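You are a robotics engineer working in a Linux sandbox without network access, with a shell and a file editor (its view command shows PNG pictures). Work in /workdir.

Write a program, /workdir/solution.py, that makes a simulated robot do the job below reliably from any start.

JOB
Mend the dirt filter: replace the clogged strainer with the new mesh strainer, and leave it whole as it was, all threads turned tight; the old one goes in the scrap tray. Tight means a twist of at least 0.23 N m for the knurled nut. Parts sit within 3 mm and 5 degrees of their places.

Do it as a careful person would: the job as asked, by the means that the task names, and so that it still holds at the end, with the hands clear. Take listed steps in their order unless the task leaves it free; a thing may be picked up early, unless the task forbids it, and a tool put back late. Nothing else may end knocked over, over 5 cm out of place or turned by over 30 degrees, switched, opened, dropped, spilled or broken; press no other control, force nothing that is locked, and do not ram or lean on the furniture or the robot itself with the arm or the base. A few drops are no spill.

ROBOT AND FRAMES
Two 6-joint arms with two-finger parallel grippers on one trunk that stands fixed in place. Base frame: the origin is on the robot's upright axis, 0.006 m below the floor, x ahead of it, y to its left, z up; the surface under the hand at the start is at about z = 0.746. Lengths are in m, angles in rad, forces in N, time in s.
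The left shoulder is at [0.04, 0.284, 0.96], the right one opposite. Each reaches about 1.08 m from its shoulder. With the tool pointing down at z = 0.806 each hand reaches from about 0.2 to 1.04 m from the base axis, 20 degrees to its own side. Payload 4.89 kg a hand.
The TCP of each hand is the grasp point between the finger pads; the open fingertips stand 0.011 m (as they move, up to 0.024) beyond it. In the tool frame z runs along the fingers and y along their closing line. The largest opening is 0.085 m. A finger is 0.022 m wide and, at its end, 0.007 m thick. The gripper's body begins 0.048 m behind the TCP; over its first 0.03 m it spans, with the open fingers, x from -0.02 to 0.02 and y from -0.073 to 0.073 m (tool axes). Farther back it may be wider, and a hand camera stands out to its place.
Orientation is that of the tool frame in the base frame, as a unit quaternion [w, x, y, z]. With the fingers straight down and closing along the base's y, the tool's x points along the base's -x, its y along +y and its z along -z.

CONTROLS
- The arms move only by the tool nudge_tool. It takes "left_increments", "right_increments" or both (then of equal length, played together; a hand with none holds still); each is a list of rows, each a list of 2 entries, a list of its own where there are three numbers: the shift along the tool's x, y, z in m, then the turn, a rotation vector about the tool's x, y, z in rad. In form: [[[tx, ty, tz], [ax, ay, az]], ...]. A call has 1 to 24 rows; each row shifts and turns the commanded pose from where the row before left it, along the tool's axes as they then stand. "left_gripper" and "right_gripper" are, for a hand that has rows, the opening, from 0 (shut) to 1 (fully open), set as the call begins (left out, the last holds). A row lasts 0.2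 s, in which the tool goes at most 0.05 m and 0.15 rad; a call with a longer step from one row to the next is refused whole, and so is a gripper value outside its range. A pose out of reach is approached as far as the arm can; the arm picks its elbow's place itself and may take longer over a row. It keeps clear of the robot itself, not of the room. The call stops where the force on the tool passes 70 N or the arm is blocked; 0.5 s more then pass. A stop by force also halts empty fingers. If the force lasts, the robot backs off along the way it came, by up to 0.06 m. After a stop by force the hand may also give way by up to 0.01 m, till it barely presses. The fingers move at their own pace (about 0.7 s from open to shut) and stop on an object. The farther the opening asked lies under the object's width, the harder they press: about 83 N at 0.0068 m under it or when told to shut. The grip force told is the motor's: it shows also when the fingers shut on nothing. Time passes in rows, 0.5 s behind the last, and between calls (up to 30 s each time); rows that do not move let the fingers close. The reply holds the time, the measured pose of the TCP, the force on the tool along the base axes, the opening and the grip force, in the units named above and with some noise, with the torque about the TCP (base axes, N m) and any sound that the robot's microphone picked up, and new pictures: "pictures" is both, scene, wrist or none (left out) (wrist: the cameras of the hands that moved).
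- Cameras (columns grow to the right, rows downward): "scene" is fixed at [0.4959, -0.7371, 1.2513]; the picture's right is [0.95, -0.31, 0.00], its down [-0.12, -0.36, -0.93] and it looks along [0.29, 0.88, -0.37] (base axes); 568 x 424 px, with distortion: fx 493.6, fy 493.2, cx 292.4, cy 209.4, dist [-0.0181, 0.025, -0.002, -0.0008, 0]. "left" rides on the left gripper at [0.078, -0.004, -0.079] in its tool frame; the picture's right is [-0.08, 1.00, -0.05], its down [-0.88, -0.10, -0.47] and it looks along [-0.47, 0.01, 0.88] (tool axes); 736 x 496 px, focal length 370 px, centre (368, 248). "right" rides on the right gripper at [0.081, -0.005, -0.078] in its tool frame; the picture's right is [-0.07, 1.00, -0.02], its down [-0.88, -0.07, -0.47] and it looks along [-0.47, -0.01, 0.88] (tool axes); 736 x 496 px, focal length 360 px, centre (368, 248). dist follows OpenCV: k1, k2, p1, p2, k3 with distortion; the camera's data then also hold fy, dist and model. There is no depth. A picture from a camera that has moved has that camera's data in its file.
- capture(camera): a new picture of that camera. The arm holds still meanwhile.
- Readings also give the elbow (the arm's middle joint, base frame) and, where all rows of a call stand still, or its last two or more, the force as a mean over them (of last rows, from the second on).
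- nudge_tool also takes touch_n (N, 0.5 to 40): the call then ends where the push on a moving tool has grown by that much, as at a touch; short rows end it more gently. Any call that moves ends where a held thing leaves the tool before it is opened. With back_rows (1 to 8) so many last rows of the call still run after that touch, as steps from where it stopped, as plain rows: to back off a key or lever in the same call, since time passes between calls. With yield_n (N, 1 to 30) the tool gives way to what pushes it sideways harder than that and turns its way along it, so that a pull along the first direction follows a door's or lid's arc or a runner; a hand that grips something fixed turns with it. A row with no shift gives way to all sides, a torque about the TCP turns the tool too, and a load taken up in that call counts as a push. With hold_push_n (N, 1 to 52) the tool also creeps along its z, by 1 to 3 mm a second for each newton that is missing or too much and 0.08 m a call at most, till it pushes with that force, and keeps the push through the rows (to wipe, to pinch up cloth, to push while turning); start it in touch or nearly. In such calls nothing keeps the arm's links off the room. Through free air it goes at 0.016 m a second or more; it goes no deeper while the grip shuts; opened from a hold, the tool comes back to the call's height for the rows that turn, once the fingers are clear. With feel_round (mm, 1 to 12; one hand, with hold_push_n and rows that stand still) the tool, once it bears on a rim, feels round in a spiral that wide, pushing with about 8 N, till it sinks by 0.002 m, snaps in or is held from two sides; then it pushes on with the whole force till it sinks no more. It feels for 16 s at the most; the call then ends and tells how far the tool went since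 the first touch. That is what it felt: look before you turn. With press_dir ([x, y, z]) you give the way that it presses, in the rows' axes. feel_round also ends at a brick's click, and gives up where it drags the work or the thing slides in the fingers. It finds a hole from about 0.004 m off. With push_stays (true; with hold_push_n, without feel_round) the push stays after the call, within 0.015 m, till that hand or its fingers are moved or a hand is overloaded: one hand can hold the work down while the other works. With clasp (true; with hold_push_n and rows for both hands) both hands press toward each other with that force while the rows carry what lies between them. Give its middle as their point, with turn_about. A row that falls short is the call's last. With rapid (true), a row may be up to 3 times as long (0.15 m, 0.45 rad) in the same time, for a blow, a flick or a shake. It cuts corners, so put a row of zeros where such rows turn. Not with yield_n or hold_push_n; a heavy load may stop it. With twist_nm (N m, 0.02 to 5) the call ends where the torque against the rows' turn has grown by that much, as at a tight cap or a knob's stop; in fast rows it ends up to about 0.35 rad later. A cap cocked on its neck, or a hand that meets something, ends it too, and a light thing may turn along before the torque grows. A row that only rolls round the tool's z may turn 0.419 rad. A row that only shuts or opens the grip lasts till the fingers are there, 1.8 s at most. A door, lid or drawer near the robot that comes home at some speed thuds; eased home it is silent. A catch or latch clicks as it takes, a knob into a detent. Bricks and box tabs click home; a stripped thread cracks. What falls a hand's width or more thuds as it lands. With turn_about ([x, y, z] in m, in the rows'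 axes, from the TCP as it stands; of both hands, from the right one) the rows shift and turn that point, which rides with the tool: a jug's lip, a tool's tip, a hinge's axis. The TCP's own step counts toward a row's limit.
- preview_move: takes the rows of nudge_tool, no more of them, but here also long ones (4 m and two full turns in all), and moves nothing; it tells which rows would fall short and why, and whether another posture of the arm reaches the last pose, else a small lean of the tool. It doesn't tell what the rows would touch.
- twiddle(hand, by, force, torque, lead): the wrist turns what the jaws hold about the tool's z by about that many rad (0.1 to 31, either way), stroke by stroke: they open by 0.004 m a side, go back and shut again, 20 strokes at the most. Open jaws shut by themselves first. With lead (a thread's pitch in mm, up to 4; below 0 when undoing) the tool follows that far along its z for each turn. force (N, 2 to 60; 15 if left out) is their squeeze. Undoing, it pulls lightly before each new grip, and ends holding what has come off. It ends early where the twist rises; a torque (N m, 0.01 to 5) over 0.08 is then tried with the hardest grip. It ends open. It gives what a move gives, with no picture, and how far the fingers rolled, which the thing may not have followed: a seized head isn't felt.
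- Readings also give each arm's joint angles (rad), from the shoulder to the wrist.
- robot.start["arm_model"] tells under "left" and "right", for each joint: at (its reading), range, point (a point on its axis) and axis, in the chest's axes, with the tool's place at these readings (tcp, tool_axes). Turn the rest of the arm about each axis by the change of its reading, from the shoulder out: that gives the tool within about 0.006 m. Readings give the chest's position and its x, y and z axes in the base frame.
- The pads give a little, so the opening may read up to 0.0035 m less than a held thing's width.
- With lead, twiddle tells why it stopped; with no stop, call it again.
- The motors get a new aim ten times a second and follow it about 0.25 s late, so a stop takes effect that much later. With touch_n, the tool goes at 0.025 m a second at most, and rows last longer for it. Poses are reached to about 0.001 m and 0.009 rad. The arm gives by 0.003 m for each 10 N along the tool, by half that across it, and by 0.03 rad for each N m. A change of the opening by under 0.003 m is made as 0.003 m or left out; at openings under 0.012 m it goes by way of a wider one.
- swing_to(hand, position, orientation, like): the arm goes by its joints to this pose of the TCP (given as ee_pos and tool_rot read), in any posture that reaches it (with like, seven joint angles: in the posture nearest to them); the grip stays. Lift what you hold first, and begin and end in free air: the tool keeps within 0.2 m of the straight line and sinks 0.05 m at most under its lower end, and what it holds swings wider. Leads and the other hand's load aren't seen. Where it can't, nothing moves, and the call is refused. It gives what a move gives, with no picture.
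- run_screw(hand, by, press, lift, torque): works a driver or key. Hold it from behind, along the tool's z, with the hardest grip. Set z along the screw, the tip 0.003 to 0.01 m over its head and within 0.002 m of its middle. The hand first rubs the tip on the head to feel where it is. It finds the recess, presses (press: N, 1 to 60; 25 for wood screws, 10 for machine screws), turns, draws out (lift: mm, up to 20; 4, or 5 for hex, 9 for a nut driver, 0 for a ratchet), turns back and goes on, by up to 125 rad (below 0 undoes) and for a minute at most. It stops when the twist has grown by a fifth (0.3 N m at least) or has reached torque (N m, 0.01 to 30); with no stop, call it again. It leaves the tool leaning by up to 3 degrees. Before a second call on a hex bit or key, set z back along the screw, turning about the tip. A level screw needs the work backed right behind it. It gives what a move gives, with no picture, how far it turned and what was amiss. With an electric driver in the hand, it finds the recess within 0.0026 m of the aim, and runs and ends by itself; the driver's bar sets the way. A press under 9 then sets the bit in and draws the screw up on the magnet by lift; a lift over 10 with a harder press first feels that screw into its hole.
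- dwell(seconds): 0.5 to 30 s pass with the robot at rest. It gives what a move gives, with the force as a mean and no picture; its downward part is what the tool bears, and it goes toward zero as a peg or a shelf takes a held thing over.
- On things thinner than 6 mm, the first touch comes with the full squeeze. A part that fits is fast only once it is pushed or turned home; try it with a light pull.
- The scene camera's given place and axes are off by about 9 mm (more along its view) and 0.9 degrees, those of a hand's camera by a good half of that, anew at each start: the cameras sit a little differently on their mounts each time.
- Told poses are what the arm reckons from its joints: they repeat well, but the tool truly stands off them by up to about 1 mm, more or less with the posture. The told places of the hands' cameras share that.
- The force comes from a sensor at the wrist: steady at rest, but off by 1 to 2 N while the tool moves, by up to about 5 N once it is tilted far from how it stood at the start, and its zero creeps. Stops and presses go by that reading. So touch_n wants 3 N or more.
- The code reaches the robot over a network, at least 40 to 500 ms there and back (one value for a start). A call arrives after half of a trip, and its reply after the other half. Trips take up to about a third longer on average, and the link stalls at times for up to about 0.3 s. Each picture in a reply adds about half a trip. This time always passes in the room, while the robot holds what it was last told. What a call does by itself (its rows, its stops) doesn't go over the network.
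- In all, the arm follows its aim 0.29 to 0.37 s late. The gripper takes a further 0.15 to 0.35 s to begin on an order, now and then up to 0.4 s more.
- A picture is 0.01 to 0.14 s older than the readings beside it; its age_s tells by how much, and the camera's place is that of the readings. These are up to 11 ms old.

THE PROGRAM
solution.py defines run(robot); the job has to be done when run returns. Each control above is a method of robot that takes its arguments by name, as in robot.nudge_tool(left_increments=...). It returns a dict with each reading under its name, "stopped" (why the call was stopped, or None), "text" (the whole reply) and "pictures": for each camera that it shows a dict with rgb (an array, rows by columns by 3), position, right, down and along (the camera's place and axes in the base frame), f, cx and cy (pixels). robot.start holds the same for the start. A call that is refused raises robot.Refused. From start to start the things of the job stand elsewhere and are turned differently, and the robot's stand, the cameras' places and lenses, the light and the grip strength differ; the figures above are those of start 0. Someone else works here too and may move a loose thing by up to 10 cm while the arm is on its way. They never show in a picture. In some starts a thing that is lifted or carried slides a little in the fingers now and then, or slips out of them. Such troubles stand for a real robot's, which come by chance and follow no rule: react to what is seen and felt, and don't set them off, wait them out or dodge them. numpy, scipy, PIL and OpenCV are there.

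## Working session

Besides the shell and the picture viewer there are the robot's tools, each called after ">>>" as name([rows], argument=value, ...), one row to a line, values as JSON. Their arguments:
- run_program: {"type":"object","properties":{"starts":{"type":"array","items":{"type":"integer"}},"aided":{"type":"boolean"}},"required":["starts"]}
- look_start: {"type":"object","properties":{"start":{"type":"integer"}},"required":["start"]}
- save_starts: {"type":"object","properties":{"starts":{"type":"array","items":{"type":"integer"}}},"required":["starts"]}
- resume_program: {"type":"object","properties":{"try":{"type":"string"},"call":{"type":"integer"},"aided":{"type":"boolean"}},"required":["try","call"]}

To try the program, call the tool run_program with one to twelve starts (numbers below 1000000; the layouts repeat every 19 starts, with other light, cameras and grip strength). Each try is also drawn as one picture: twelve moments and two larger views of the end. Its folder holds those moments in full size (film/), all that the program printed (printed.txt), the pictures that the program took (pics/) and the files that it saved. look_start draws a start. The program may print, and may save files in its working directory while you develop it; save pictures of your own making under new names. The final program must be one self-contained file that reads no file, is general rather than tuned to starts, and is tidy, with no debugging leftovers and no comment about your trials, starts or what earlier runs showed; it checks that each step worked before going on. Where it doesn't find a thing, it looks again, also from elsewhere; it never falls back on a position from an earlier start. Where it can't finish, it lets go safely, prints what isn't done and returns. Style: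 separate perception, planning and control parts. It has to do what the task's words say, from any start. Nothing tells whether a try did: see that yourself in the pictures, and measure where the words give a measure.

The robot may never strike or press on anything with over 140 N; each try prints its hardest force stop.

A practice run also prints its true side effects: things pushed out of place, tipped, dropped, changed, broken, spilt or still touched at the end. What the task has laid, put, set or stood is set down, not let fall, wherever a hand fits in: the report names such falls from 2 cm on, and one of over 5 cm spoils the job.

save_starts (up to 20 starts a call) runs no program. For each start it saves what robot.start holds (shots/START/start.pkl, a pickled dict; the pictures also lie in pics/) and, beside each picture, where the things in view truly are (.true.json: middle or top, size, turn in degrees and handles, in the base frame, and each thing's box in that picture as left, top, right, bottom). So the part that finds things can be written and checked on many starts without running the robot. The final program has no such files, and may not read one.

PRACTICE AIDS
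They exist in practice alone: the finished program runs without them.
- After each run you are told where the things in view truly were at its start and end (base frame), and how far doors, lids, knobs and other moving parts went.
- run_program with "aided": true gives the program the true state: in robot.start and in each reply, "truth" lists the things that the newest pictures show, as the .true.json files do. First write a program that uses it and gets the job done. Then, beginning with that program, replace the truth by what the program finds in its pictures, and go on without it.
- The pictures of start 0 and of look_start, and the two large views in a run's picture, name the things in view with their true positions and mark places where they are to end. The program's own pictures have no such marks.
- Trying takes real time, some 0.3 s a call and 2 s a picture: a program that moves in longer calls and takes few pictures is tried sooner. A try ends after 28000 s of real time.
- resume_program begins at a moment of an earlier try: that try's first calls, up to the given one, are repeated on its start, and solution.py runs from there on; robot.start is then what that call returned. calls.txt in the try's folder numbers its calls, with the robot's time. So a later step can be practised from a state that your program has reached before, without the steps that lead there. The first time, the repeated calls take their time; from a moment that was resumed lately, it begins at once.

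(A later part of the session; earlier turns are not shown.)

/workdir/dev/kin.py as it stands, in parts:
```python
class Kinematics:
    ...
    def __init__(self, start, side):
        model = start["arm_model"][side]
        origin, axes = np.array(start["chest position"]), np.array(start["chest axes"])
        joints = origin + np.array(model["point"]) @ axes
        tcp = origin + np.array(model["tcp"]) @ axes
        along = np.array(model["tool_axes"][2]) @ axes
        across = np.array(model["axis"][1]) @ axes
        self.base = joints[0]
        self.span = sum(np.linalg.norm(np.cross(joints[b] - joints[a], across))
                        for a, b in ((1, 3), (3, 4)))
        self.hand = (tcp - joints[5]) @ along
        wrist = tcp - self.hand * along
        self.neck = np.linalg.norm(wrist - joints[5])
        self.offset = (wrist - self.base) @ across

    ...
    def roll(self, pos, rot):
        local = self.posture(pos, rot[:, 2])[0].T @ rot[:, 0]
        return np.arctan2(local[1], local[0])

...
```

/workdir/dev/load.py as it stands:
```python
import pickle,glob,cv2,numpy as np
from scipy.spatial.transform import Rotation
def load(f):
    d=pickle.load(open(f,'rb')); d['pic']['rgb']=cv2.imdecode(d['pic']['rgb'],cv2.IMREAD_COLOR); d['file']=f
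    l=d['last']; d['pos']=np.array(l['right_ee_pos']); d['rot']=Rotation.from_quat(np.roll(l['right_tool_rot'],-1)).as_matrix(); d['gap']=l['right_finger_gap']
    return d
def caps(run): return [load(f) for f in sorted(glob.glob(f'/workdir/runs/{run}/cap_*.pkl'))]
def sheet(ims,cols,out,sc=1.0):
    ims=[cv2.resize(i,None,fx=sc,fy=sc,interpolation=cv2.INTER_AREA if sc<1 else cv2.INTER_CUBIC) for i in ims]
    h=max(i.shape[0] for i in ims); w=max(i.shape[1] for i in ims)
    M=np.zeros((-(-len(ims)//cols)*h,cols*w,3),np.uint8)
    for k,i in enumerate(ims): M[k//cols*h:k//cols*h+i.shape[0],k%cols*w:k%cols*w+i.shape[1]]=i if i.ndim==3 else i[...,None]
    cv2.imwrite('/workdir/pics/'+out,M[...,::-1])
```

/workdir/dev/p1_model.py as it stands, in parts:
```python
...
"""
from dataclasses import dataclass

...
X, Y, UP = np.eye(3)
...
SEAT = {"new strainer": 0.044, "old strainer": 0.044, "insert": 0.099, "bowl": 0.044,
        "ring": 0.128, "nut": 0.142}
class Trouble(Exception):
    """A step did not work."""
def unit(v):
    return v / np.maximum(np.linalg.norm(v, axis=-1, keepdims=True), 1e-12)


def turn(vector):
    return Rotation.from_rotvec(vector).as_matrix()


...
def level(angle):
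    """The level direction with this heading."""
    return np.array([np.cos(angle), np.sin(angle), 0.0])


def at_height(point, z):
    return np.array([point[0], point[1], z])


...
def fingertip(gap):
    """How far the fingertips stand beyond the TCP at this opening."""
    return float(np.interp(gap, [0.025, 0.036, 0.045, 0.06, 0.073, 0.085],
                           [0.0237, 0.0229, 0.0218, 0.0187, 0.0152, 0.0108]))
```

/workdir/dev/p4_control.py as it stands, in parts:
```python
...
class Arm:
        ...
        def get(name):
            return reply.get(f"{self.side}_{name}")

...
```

View /workdir/pics/a.png

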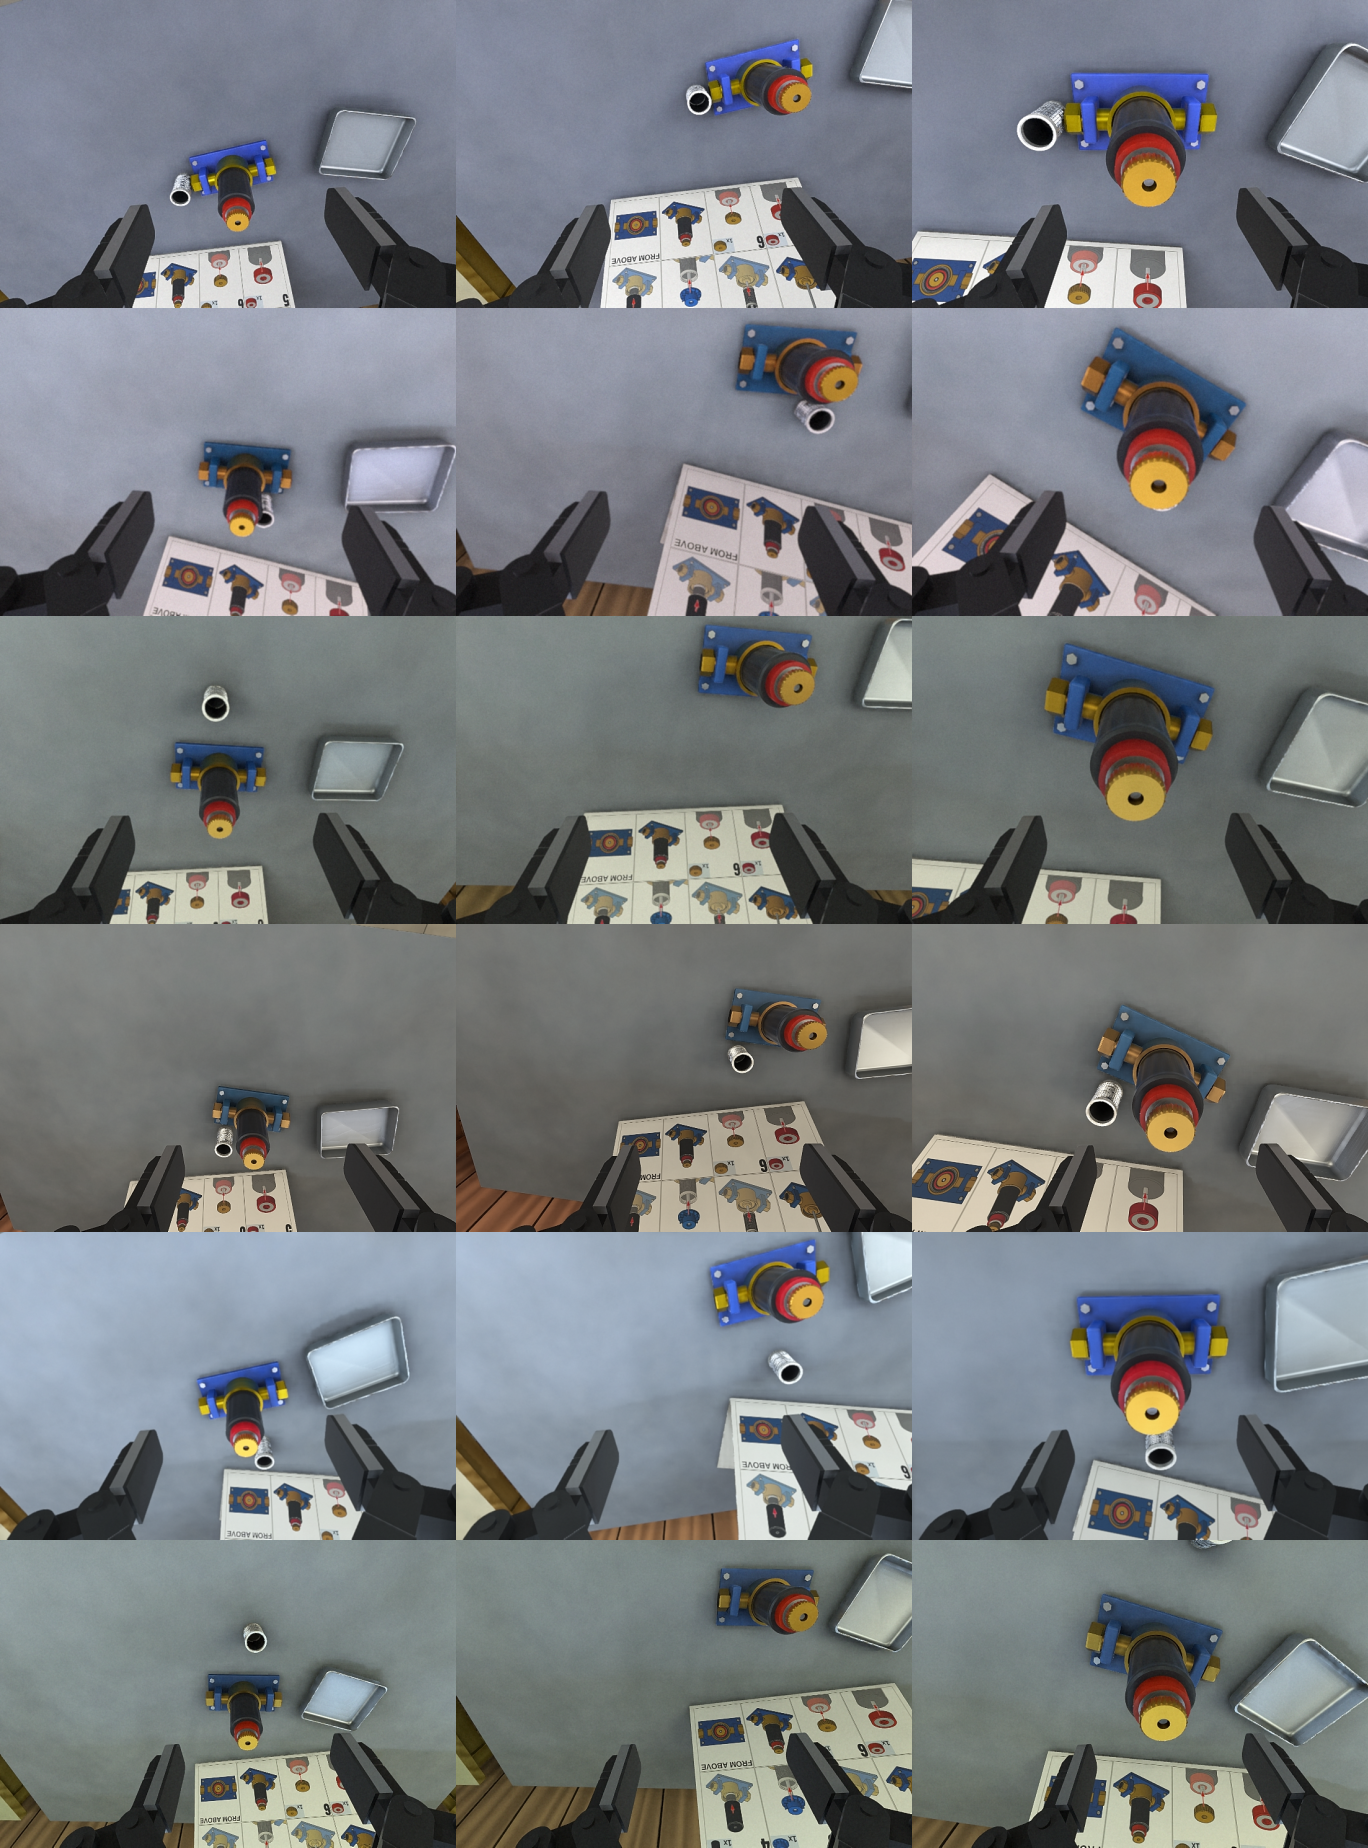

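```bash
cd /workdir/dev; cat >> p1_model.py <<'E'


def frame_round(axis):
    """Two unit vectors square to an axis and to each other."""
    first = unit(np.cross(axis, X if abs(axis[0]) < 0.8 else Y))
    return first, np.cross(axis, first)


def box_corners(*spans):
    return np.array(np.meshgrid(*spans)).reshape(len(spans), -1).T


@dataclass(frozen=True)
class Shape:
    """A round part: a stack of drums (radius, foot, top), with heights taken from its middle."""

    colour: str
    drums: np.ndarray
    bores: np.ndarray

    @classmethod
    def of(cls, colour, drums, bores):
        drums = np.array(drums) / 1000
        drums[:, 1:] -= drums[-1, 2] / 2
        return cls(colour, drums, np.array(bores) / 1000)

    def scaled(self, scale):
        return Shape(self.colour, self.drums * scale, self.bores * scale)

    @property
    def half(self):
        return self.drums[-1, 2]

    @property
    def radius(self):
        return self.drums[:, 0].max()

    def depth(self, axis):
        """How far the part reaches below its middle with its axis this way."""
        side = np.sqrt(max(0.0, 1 - axis[2] ** 2))
        return max(r * side - z * axis[2] for r, *ends in self.drums for z in ends)


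SHAPES = {
    "nut": Shape.of("brass", [(15.8, 0, 16)], (4.3, 4.3)),
    "ring": Shape.of("red", [(21, 0, 14)], (4.6, 4.6)),
    "bowl": Shape.of("dark", [(28, 0, 84)], (24.5, 4.6)),
    "insert": Shape.of("blue", [(14.3, 0, 5), (21, 5, 8), (13, 8, 22)], (4.6, 4.6)),
    "old strainer": Shape.of("brown", [(18, 0, 60)], (15, 15)),
    "new strainer": Shape.of("mesh", [(18, 0, 60)], (15, 15)),
}


@dataclass(frozen=True)
class Place:
    """The middle of a round part and the way its top points."""

    middle: np.ndarray
    axis: np.ndarray

    def from_tool(self, pos, rot):
        return Place(pos + rot @ self.middle, rot @ self.axis)

    def in_tool(self, pos, rot):
        return Place(rot.T @ (self.middle - pos), rot.T @ self.axis)

    @property
    def tilt(self):
        return np.arccos(np.clip(self.axis[2], -1, 1))
E
cat > p2a_view.py <<'E'


# ======================================================================================
# Perception
# ======================================================================================

def ramp(value, low, high):
    return np.clip((value - low) / (high - low), 0, 1).astype(np.float32)


def blur(image, sigma):
    return cv2.GaussianBlur(image, (0, 0), sigma)


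def sample(image, pixels):
    """Values of an image between its pixels; zero outside it."""
    flat = np.clip(pixels.reshape(-1, 2), -1e4, 1e4).astype(np.float32)
    padded = np.resize(flat, (len(flat) // 512 + 1, 512, 2))
    values = cv2.remap(image, padded, None, cv2.INTER_LINEAR)
    return values.reshape(-1, *image.shape[2:])[:len(flat)].reshape(pixels.shape[:-1] + image.shape[2:])


class Mount:
    """How the hand camera truly sits, as a shift and a turn in its told axes."""

    def __init__(self):
        self.set(np.zeros(6))

    def set(self, error):
        self.error, self.shift, self.turn = error, error[:3], turn(error[3:])


class View:
    """A picture of the hand camera, in colours relative to the table's, with the hand's pose."""

    BINS = 8

    def __init__(self, picture, mount, pos, rot, gap):
        self.mount, self.pos, self.rot, self.gap = mount, pos, rot, gap
        self.told_eye = np.array(picture["position"], float)
        self.told_axes = np.column_stack([picture[k] for k in ("right", "down", "along")])
        self.focal = np.array([picture["f"], picture.get("fy", picture["f"])], float)
        self.centre = np.array([picture["cx"], picture["cy"]]) - 0.5
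        rgb = np.ascontiguousarray(picture["rgb"])
        if picture.get("dist") is not None:
            lens = np.diag([*self.focal, 1.0])
            lens[:2, 2] = self.centre
            rgb = cv2.undistort(rgb, lens, np.array(picture["dist"], float))
        self.clear = np.zeros(rgb.shape[:2], np.float32)
        self.clear[3:-3, 3:-3] = 1
        self._hide_fingers()
        self.rgb = (rgb / np.maximum(np.median(rgb[self.clear > 0][::7], axis=0), 8)).astype(np.float32)

    @property
    def eye(self):
        return self.told_eye + self.told_axes @ self.mount.shift

    @property
    def axes(self):
        return self.told_axes @ self.mount.turn

    def project(self, points):
        local = (points - self.eye) @ self.axes
        return local[..., :2] / np.maximum(local[..., 2:], 1e-3) * self.focal + self.centre

    def ray(self, pixels):
        flat = (np.asarray(pixels) - self.centre) / self.focal
        return unit(np.concatenate([flat, np.ones_like(flat[..., :1])], -1) @ self.axes.T)

    def on_level(self, pixels, z):
        ray = self.ray(pixels)
        return self.eye + ray * (z - self.eye[2]) / np.minimum(ray[..., 2:], -1e-3)

    def shadow(self, points, grow=0):
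        """The pixels covered by the hull of some points."""
        mask = np.zeros(self.clear.shape, np.uint8)
        hull = cv2.convexHull(np.clip(self.project(points), -9999, 9999).round().astype(np.int32))
        cv2.fillConvexPoly(mask, hull, 1)
        return cv2.dilate(mask, np.ones((2 * grow + 1,) * 2, np.uint8)) > 0

    def _hide_fingers(self):
        tip, inner = fingertip(self.gap), self.gap / 2
        pad = box_corners([-0.011, 0.011], [inner, inner + 0.0075], [tip, tip - 0.038])
        back = np.vstack([box_corners([-0.008, 0.008], [inner + 0.007, inner + 0.013], [tip - 0.003]),
                          box_corners([-0.014, 0.014], [inner + 0.007, inner + 0.02], [tip - 0.04])])
        links = np.vstack([box_corners([-0.02, 0.02], [inner, inner + 0.015], [tip - 0.038]),
                           box_corners([-0.015, 0.015], [inner + 0.032], [tip - 0.044]),
                           box_corners([-0.02, 0.02], [0.004, 0.066], [-0.08])])
        for side in (-1, 1):
            for body in (pad, back, links):
                self.clear[self.shadow(self.pos + (body * [1, side, 1]) @ self.rot.T, 3)] = 0

    def likeness(self, colour):
        """How much each pixel looks like a part of this colour, from 0 to 1."""
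        r, g, b = cv2.split(blur(self.rgb, 0.8))
        high, low = np.maximum(np.maximum(r, g), b) + 0.1, np.minimum(np.minimum(r, g), b) + 0.1
        grey = ramp(low / high, 0.6, 0.75)
        if colour == "brass":
            like = ramp((np.minimum(r, g) - b) / high, 0.16, 0.28)
        elif colour == "red":
            like = ramp((r - g - np.maximum(g - b, 0)) / high, 0.25, 0.4)
        elif colour == "blue":
            like = ramp((b - r) / high, 0.15, 0.3)
        elif colour == "brown":
            like = ramp((r - b) / high, 0.08, 0.2) * ramp(-g, -0.8, -0.6) * ramp(-(r - g) / high, -0.5, -0.38)
        elif colour == "dark":
            like = ramp(-g, -0.75, -0.6) * grey
        elif colour == "paper":
            like = ramp(g, 1.15, 1.3) * grey
        else:
            rough = np.sqrt(blur((g - blur(g, 2)) ** 2, 2))
            like = ramp(rough, 0.05, 0.12) * cv2.erode(grey, np.ones((5, 5), np.uint8))
        return like * self.clear

    @cached_property
    def slopes(self):
        """The colour's change per pixel, across and down, relative to the brightness there."""
        logs = blur(np.log(self.rgb + 0.35), 0.8)
        return [cv2.Sobel(logs, cv2.CV_32F, *order) / 8 for order in ((1, 0), (0, 1))]

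    @cached_property
    def edge_maps(self):
        """For each of a few directions, how near each pixel is to an edge facing that way."""
        dx, dy = self.slopes
        xx, yy, xy = (dx * dx).mean(2), (dy * dy).mean(2), (dx * dy).mean(2)
        strength = np.sqrt(xx + yy)
        crest = ramp(strength, 0.01, 0.035) * ramp(strength / (cv2.dilate(strength, None) + 1e-6), 0.5, 0.9)
        facing = 0.5 * np.arctan2(2 * xy, xx - yy)
        return np.stack([blur(cv2.dilate(crest * self.clear * np.cos(facing - np.float32(angle)) ** 12, None), 1.0)
                         for angle in np.arange(self.BINS) * np.pi / self.BINS])


OUTLINE, CREASE, BORE = range(3)


def visible_edges(shape, place, view, count=64):
    """Points on the part's edges in sight, the way each edge faces in the picture, and its kind."""
    frame = np.array([*frame_round(place.axis), place.axis])
    eye = frame @ (view.eye - place.middle)
    angles = (np.arange(count) + 0.5) * 2 * np.pi / count
    spokes = np.column_stack([np.cos(angles), np.sin(angles), 0 * angles])
    rounds = np.cross(UP, spokes)
    found = []

    def add(points, tangents, outwards, kinds, keep, drum):
        for radius, foot, top in np.delete(shape.drums, drum, 0):
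            path = points + unit(eye - points) * np.linspace(0.001, 0.05, 30)[:, None, None]
            keep = keep & ~((np.hypot(path[..., 0], path[..., 1]) < radius)
                            & (path[..., 2] > foot) & (path[..., 2] < top)).any(0)
        found.append(np.column_stack([points, tangents + 0 * points, outwards + 0 * points,
                                      kinds + 0 * keep])[keep])

    for i, (radius, foot, top) in enumerate(shape.drums):
        wall = spokes @ eye > radius
        for z, side in ((foot, -1), (top, 1)):
            last = not 0 <= i + side < len(shape.drums)
            if not last and shape.drums[i + side, 0] > radius:
                continue
            face = side * (eye[2] - z) > 0
            add(radius * spokes + z * UP, rounds, spokes + side * UP * (not face),
                np.where(wall & face, CREASE, OUTLINE), wall | face, i)
            if last and side * (eye[2] - z) > 0.2 * np.linalg.norm(eye):
                add(shape.bores[int(side > 0)] * spokes + z * UP, rounds, spokes, BORE, np.arange(count) % 2 == 0, i)
        if np.hypot(*eye[:2]) > radius:
            heights = np.linspace(foot, top, int((top - foot) / 0.004) + 2)[1:-1, None]
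            for side in (-1, 1):
                spoke = level(np.arctan2(eye[1], eye[0]) + side * np.arccos(radius / np.hypot(*eye[:2])))
                add(radius * spoke + heights * UP, UP, spoke, OUTLINE, np.ones(len(heights), bool), i)
    found = np.vstack(found)
    points = place.middle + found[:, :3] @ frame
    pixels = view.project(points)
    normals = unit(view.project(points + 1e-4 * found[:, 3:6] @ frame) - pixels)[:, ::-1] * [1, -1]
    normals *= np.sign(((view.project(points + 1e-4 * found[:, 6:9] @ frame) - pixels) * normals).sum(1))[:, None]
    seen = sample(view.clear, pixels) > 0.99
    return points[seen], normals[seen], found[seen, 9].astype(int)


def nearest_edges(view, pixels, normals, kinds, reach):
    """Where the picture has an edge along each normal, and how sure each is."""
    steps = np.arange(-reach - 1, reach + 1.01, 0.25)
    spots = pixels[:, None] + normals[:, None] * steps[:, None]
    profile = sample(view.rgb, spots)
    change = ndimage.gaussian_filter1d(profile, 3, axis=1, order=1, mode="nearest") * 4
    strength = np.sqrt((change ** 2).mean(2))
    strength[kinds == BORE] *= change[kinds == BORE].sum(2) > 0
    contrast = strength / (profile.mean(2) + 0.35)
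    peak = (strength >= np.roll(strength, 1, 1)) & (strength > np.roll(strength, -1, 1)) & (np.abs(steps) <= reach)
    merit = peak * sample(view.clear, spots) * np.sqrt(contrast) * np.exp(-0.7 * (steps / reach) ** 2)
    rows, best = np.arange(len(pixels)), np.clip(merit.argmax(1), 1, len(steps) - 2)
    before, here, after = (strength[rows, best + k] for k in (-1, 0, 1))
    offset = steps[best] + 0.125 * np.clip((after - before) / np.maximum(2 * here - before - after, 1e-9), -1, 1)
    return pixels + normals * offset[:, None], ramp(contrast[rows, best], 0.008, 0.03) * (merit[rows, best] > 0)


class EdgeMatch:
    """A part's edges paired with those of one picture."""

    WEIGHT = np.array([1.0, 0.4, 1.5])

    def __init__(self, shape, place, view, reach):
        self.view = view
        points, self.normals, self.kinds = visible_edges(shape, place, view)
        self.spokes = points - place.middle
        self.pixels, self.sure = nearest_edges(view, view.project(points), self.normals, self.kinds, reach)

    def misses(self, middle, change=np.eye(3)):
        return ((self.view.project(middle + self.spokes @ change.T) - self.pixels) * self.normals).sum(1)

    def residuals(self, middle, change):
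        """Weighted misses in pixels. A bore counts by its centre, since blur changes its seeming size."""
        misses = self.misses(middle, change)
        bore = (self.kinds == BORE) & (self.sure > 0.5)
        if bore.sum() > 20:
            misses[bore] -= np.clip(misses[bore].mean(), -1.5, 1.5)
        return misses * self.sure * self.WEIGHT[self.kinds]


def fit_place(shape, place, views, shifts=(X, Y), turns=(), sized=False, reaches=(5, 3, 2)):
    """Fit a part to pictures along the given shifts and turns, and in size if asked.

    Gives the place, the share of its edges that the pictures bear out, and the size factor.
    """
    shifts, turns, size = np.reshape(shifts, (-1, 3)), np.reshape(turns, (-1, 3)), 1.0

    def changed(v):
        return (place.middle + 1e-3 * v[:len(shifts)] @ shifts,
                turn(0.02 * v[len(shifts):-1] @ turns) * (1 + 0.01 * v[-1] * sized))

    def residuals(v):
        return np.concatenate([match.residuals(*changed(v)) for match in matches] + [0.1 * v])

    for reach in reaches:
        matches = [EdgeMatch(shape.scaled(size), place, view, reach) for view in views]
        best = least_squares(residuals, np.zeros(len(shifts) + len(turns) + 1), loss="cauchy",
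                             f_scale=reach / 4, max_nfev=15).x
        middle, change = changed(best)
        place, size = Place(middle, unit(change @ place.axis)), size * np.linalg.norm(change[0])
    agree = np.concatenate([(match.sure * (np.abs(match.residuals(middle, change)) < 1.3))[match.kinds != CREASE]
                            for match in matches])
    return place, agree.sum() / max(len(agree), 25), size


def nut_tops(view):
    """Pixels that may be the middle of the nut's top: dark spots in brass with red nearby."""
    brass = view.likeness("brass") * blur(view.rgb[..., 0], 0.8)
    bright = brass > np.maximum(0.72 * cv2.dilate(brass, np.ones((41, 41), np.uint8)), 0.6)
    red_near = cv2.dilate(blur(view.likeness("red"), 1.5), np.ones((141, 141), np.uint8)) > 0.6
    labels, count = ndimage.label(ndimage.binary_fill_holes(bright) & ~bright & red_near)
    index = [i for i in range(1, count + 1) if (labels == i).sum() >= 8]
    return np.reshape(ndimage.center_of_mass(labels > 0, labels, index), (-1, 2))[:, ::-1]


def find_nut_top(views):
    """The top of the nut on the whole filter, roughly, from two or more views; or None."""
    spots = [nut_tops(view) for view in views]
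    below = [(drop, [view.likeness(colour) for view in views])
             for colour, drop in (("dark", 0.06), ("dark", 0.08), ("dark", 0.1))]
    best, best_score = None, 1.3
    for i, j in combinations(range(len(views)), 2):
        for a, b in product(views[i].ray(spots[i]), views[j].ray(spots[j])):
            if a @ b > 0.985:
                continue
            far = np.linalg.lstsq(np.column_stack([a, -b]), views[j].eye - views[i].eye, rcond=None)[0]
            point = (views[i].eye + far[0] * a + views[j].eye + far[1] * b) / 2
            score = 0.0
            for view, pixels in zip(views, spots):
                miss = np.linalg.norm(pixels - view.project(point), axis=1)
                if min(far) > 0.1 and len(miss) and miss.min() < 18:
                    top = view.on_level(pixels[miss.argmin()], point[2])
                    score += stack_likeness(view, top)
            if score > best_score:
                best, best_score = point, score
    return best


def stack_likeness(view, top):
    """How well the picture shows nut, ring and bowl under this point."""
    covered, shares = view.clear < 0.5, []
    for name in ("nut", "ring", "bowl"):
        shape = SHAPES[name]
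        drop = SEAT["nut"] + 2 * SHAPES["nut"].half - SEAT[name] - shape.half
        mask = view.shadow(hull_points(shape, Place(top - drop * UP, UP)))
        shares.append(view.likeness(shape.colour)[mask & ~covered].sum() / max((mask & ~covered).sum(), 20))
        covered |= mask
    return float(np.prod(ramp(np.array(shares), 0.1, np.array([0.6, 0.35, 0.6]))))


def hull_points(shape, place):
    first, second = frame_round(place.axis)
    angles = np.linspace(0, 2 * np.pi, 24, endpoint=False)[:, None]
    spokes = np.cos(angles) * first + np.sin(angles) * second
    return np.vstack([place.middle + r * spokes + z * place.axis for r, *ends in shape.drums for z in ends])


def calibrate(mount, views, top):
    """Set the mount's error from views all round the nut. Gives the nut's top and the miss in pixels."""
    seen = []
    for view in views:
        pixels = nut_tops(view)
        miss = np.linalg.norm(pixels - view.project(top), axis=1)
        if len(miss) and miss.min() < 90:
            seen.append((view, pixels[miss.argmin()]))
    if len(seen) < 2:
        raise Trouble("the nut is not in sight from above the filter")

    def residuals(v):
        mount.set(v[:6] * [1e-3, 1e-3, 1e-3, 2e-3, 2e-3, 2e-3])
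        return np.concatenate([view.project(top + 1e-3 * v[6:]) - pixel for view, pixel in seen] + [0.04 * v[:6]])

    best = np.zeros(9)
    for softness in (10, 1, 0.3):
        best = least_squares(residuals, best, loss="soft_l1", f_scale=softness).x
        misses = residuals(best)[:-6]
        seen = [(view, bore_centre(view, pixel, top[2] + 1e-3 * best[8])) for view, pixel in seen]
    return top + 1e-3 * best[6:], np.sqrt(np.mean(misses ** 2))


def bore_centre(view, pixel, z):
    """The exact pixel of the middle of the nut's bore, from a rough one."""
    nut = SHAPES["nut"]
    for reach in (3, 2):
        match = EdgeMatch(nut, Place(view.on_level(pixel, z) - nut.half * UP, UP), view, reach)
        rim = view.on_level(match.pixels[(match.kinds == BORE) & (match.sure > 0.5)], z)[:, :2]
        if len(rim) > 12:
            circle = least_squares(lambda c: np.linalg.norm(rim - c[:2], axis=1) - c[2],
                                   [*rim.mean(0), nut.bores[1]], loss="cauchy", f_scale=1e-4).x
            pixel = view.project(at_height(circle, z))
    return pixel
E
sed -i 's/^from dataclasses import dataclass/from dataclasses import dataclass\nfrom functools import cached_property\nfrom itertools import combinations, product/' p1_model.py
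cat > lib.py <<'E'
import glob,os
from load import *
for f in ['p1_model.py','p2a_view.py','p2b_scene.py','kin.py','p3_plan.py']:
    if os.path.exists('/workdir/dev/'+f): exec(compile(open('/workdir/dev/'+f).read(),'/workdir/dev/'+f,'exec'))
np.set_printoptions(suppress=True,precision=4,linewidth=200)
def mk(d,m): return View(d['pic'],m,d['pos'],d['rot'],d['gap'])
def draw(v,items,raw,sc=2):
    im=cv2.resize((raw*(0.6+0.4*v.clear[...,None])+(1-v.clear[...,None])*[0,40,0]).astype(np.uint8),None,fx=sc,fy=sc,interpolation=cv2.INTER_CUBIC)
    for sh,pl in items:
        p,n,k=visible_edges(sh,pl,v)
        for q,kk in zip(v.project(p),k): cv2.circle(im,tuple(((q+0.5)*sc-0.5).round().astype(int).tolist()),1,[(0,255,0),(0,255,255),(255,0,255)][kk],-1)
    return im
E
cat > t_cal.py <<'E'
from lib import *
import time
ims=[]
for s in (30,31,28,32,34,36):
    c=caps(f'014_start{s}'); m=Mount(); t0=time.time(); V=[mk(d,m) for d in c]; T=c[5]['truth']; t=T['knurled nut']; tt=at_height(t['centre'],t['foot_top_z'][1])
    top=find_nut_top(V[:2]); print(s,'rough',None if top is None else (top-tt)*1000)
    if top is None: top=tt
    top,rms=calibrate(m,V[:13],top); print('  cal',top,(top-tt)*1000,round(rms,2),m.error*1000,round(time.time()-t0,1))
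    sc=(t['foot_top_z'][0]*0+T['magnet ring']['foot_top_z'][1]-T['mesh strainer']['foot_top_z'][0])/0.142
    items=[]
    for n,k in (('nut','knurled nut'),('new strainer','mesh strainer')):
        sh=SHAPES[n].scaled(sc)
        pl,q,sz=fit_place(sh,Place(np.array(T[k]['centre']),UP),V[4:13] if n=='nut' else V[:4],(X,Y,UP),sized=True); print('  ',n,(pl.middle-T[k]['centre'])*1000,round(q,2),round(sz,4))
        items.append((sh.scaled(sz),pl))
    for n,k in (('ring','magnet ring'),('bowl','filter bowl')): items.append((SHAPES[n].scaled(sc),Place(at_height(top,T[k]['centre'][2]),UP)))
    if s in(30,31): ims+=[draw(V[i],items,c[i]['pic']['rgb'])[250:,350:1200] for i in (12,13)]
sheet(ims,2,'a.png',0.85)
E
python3 t_cal.py
```

```text
30 rough None
  cal [ 0.8531 -0.0846  0.8933] [0.1263 0.3533 0.3485] 0.27 [ 0.8327  1.7391 -1.2929  5.684  -0.5264  5.8337] 0.8
   nut [ 0.1408  0.3145 -1.238 ] 0.66 1.0243
   new strainer [ 0.3763 -0.3628  1.9964] 0.85 0.9627
31 rough None
  cal [ 0.5396 -0.0547  0.8969] [ 0.5954 -0.7329 -0.054 ] 0.3 [0.7548 4.6155 3.0616 1.4036 0.4026 1.6205] 0.9
   nut [ 0.633  -0.7106  0.3937] 0.78 0.9621
   new strainer [ 0.0853 -0.6035  1.6743] 0.57 0.9321
28 rough None
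  cal [ 0.5764 -0.1802  0.8963] [ 0.426 -0.221  0.298] 0.31 [-4.1978 -2.5689 -6.4725  2.1176  4.3859 13.0804] 0.8
   nut [ 0.4454 -0.1845  0.316 ] 0.82 0.9618
   new strainer [ 0.2286 -0.5494 -0.3771] 0.91 1.0097
32 rough None
  cal [ 0.7035 -0.0848  0.8981] [0.5454 0.1722 0.0622] 0.25 [ -4.2141  -1.9959  -0.3847 -10.0551  -5.2468   2.6519] 0.8
   nut [0.5145 0.2112 0.6319] 0.84 0.9627
   new strainer [-0.0437  0.706   0.5668] 0.78 0.9925
34 rough None
  cal [ 0.689  -0.1318  0.9088] [ 1.0276  0.1965 -0.208 ] 0.24 [-1.3502  5.1948 -5.6842  3.8338  2.998   1.4096] 0.8
   nut [ 1.0376  0.2146 -0.1321] 0.78 0.9593
   new strainer [ 1.3927 -0.0014  2.4678] 0.72 0.9687
36 rough None
  cal [ 0.6652 -0.1182  0.8989] [ 0.174  -0.1844 -0.0622] 0.22 [ -0.2015  -8.8201  -4.5168 -16.0264  -8.6389  -4.816 ] 0.8
   nut [ 0.1605 -0.1217 -1.2241] 0.73 1.0193
   new strainer [-0.0778 -0.0864  0.1373] 0.9 0.994
```

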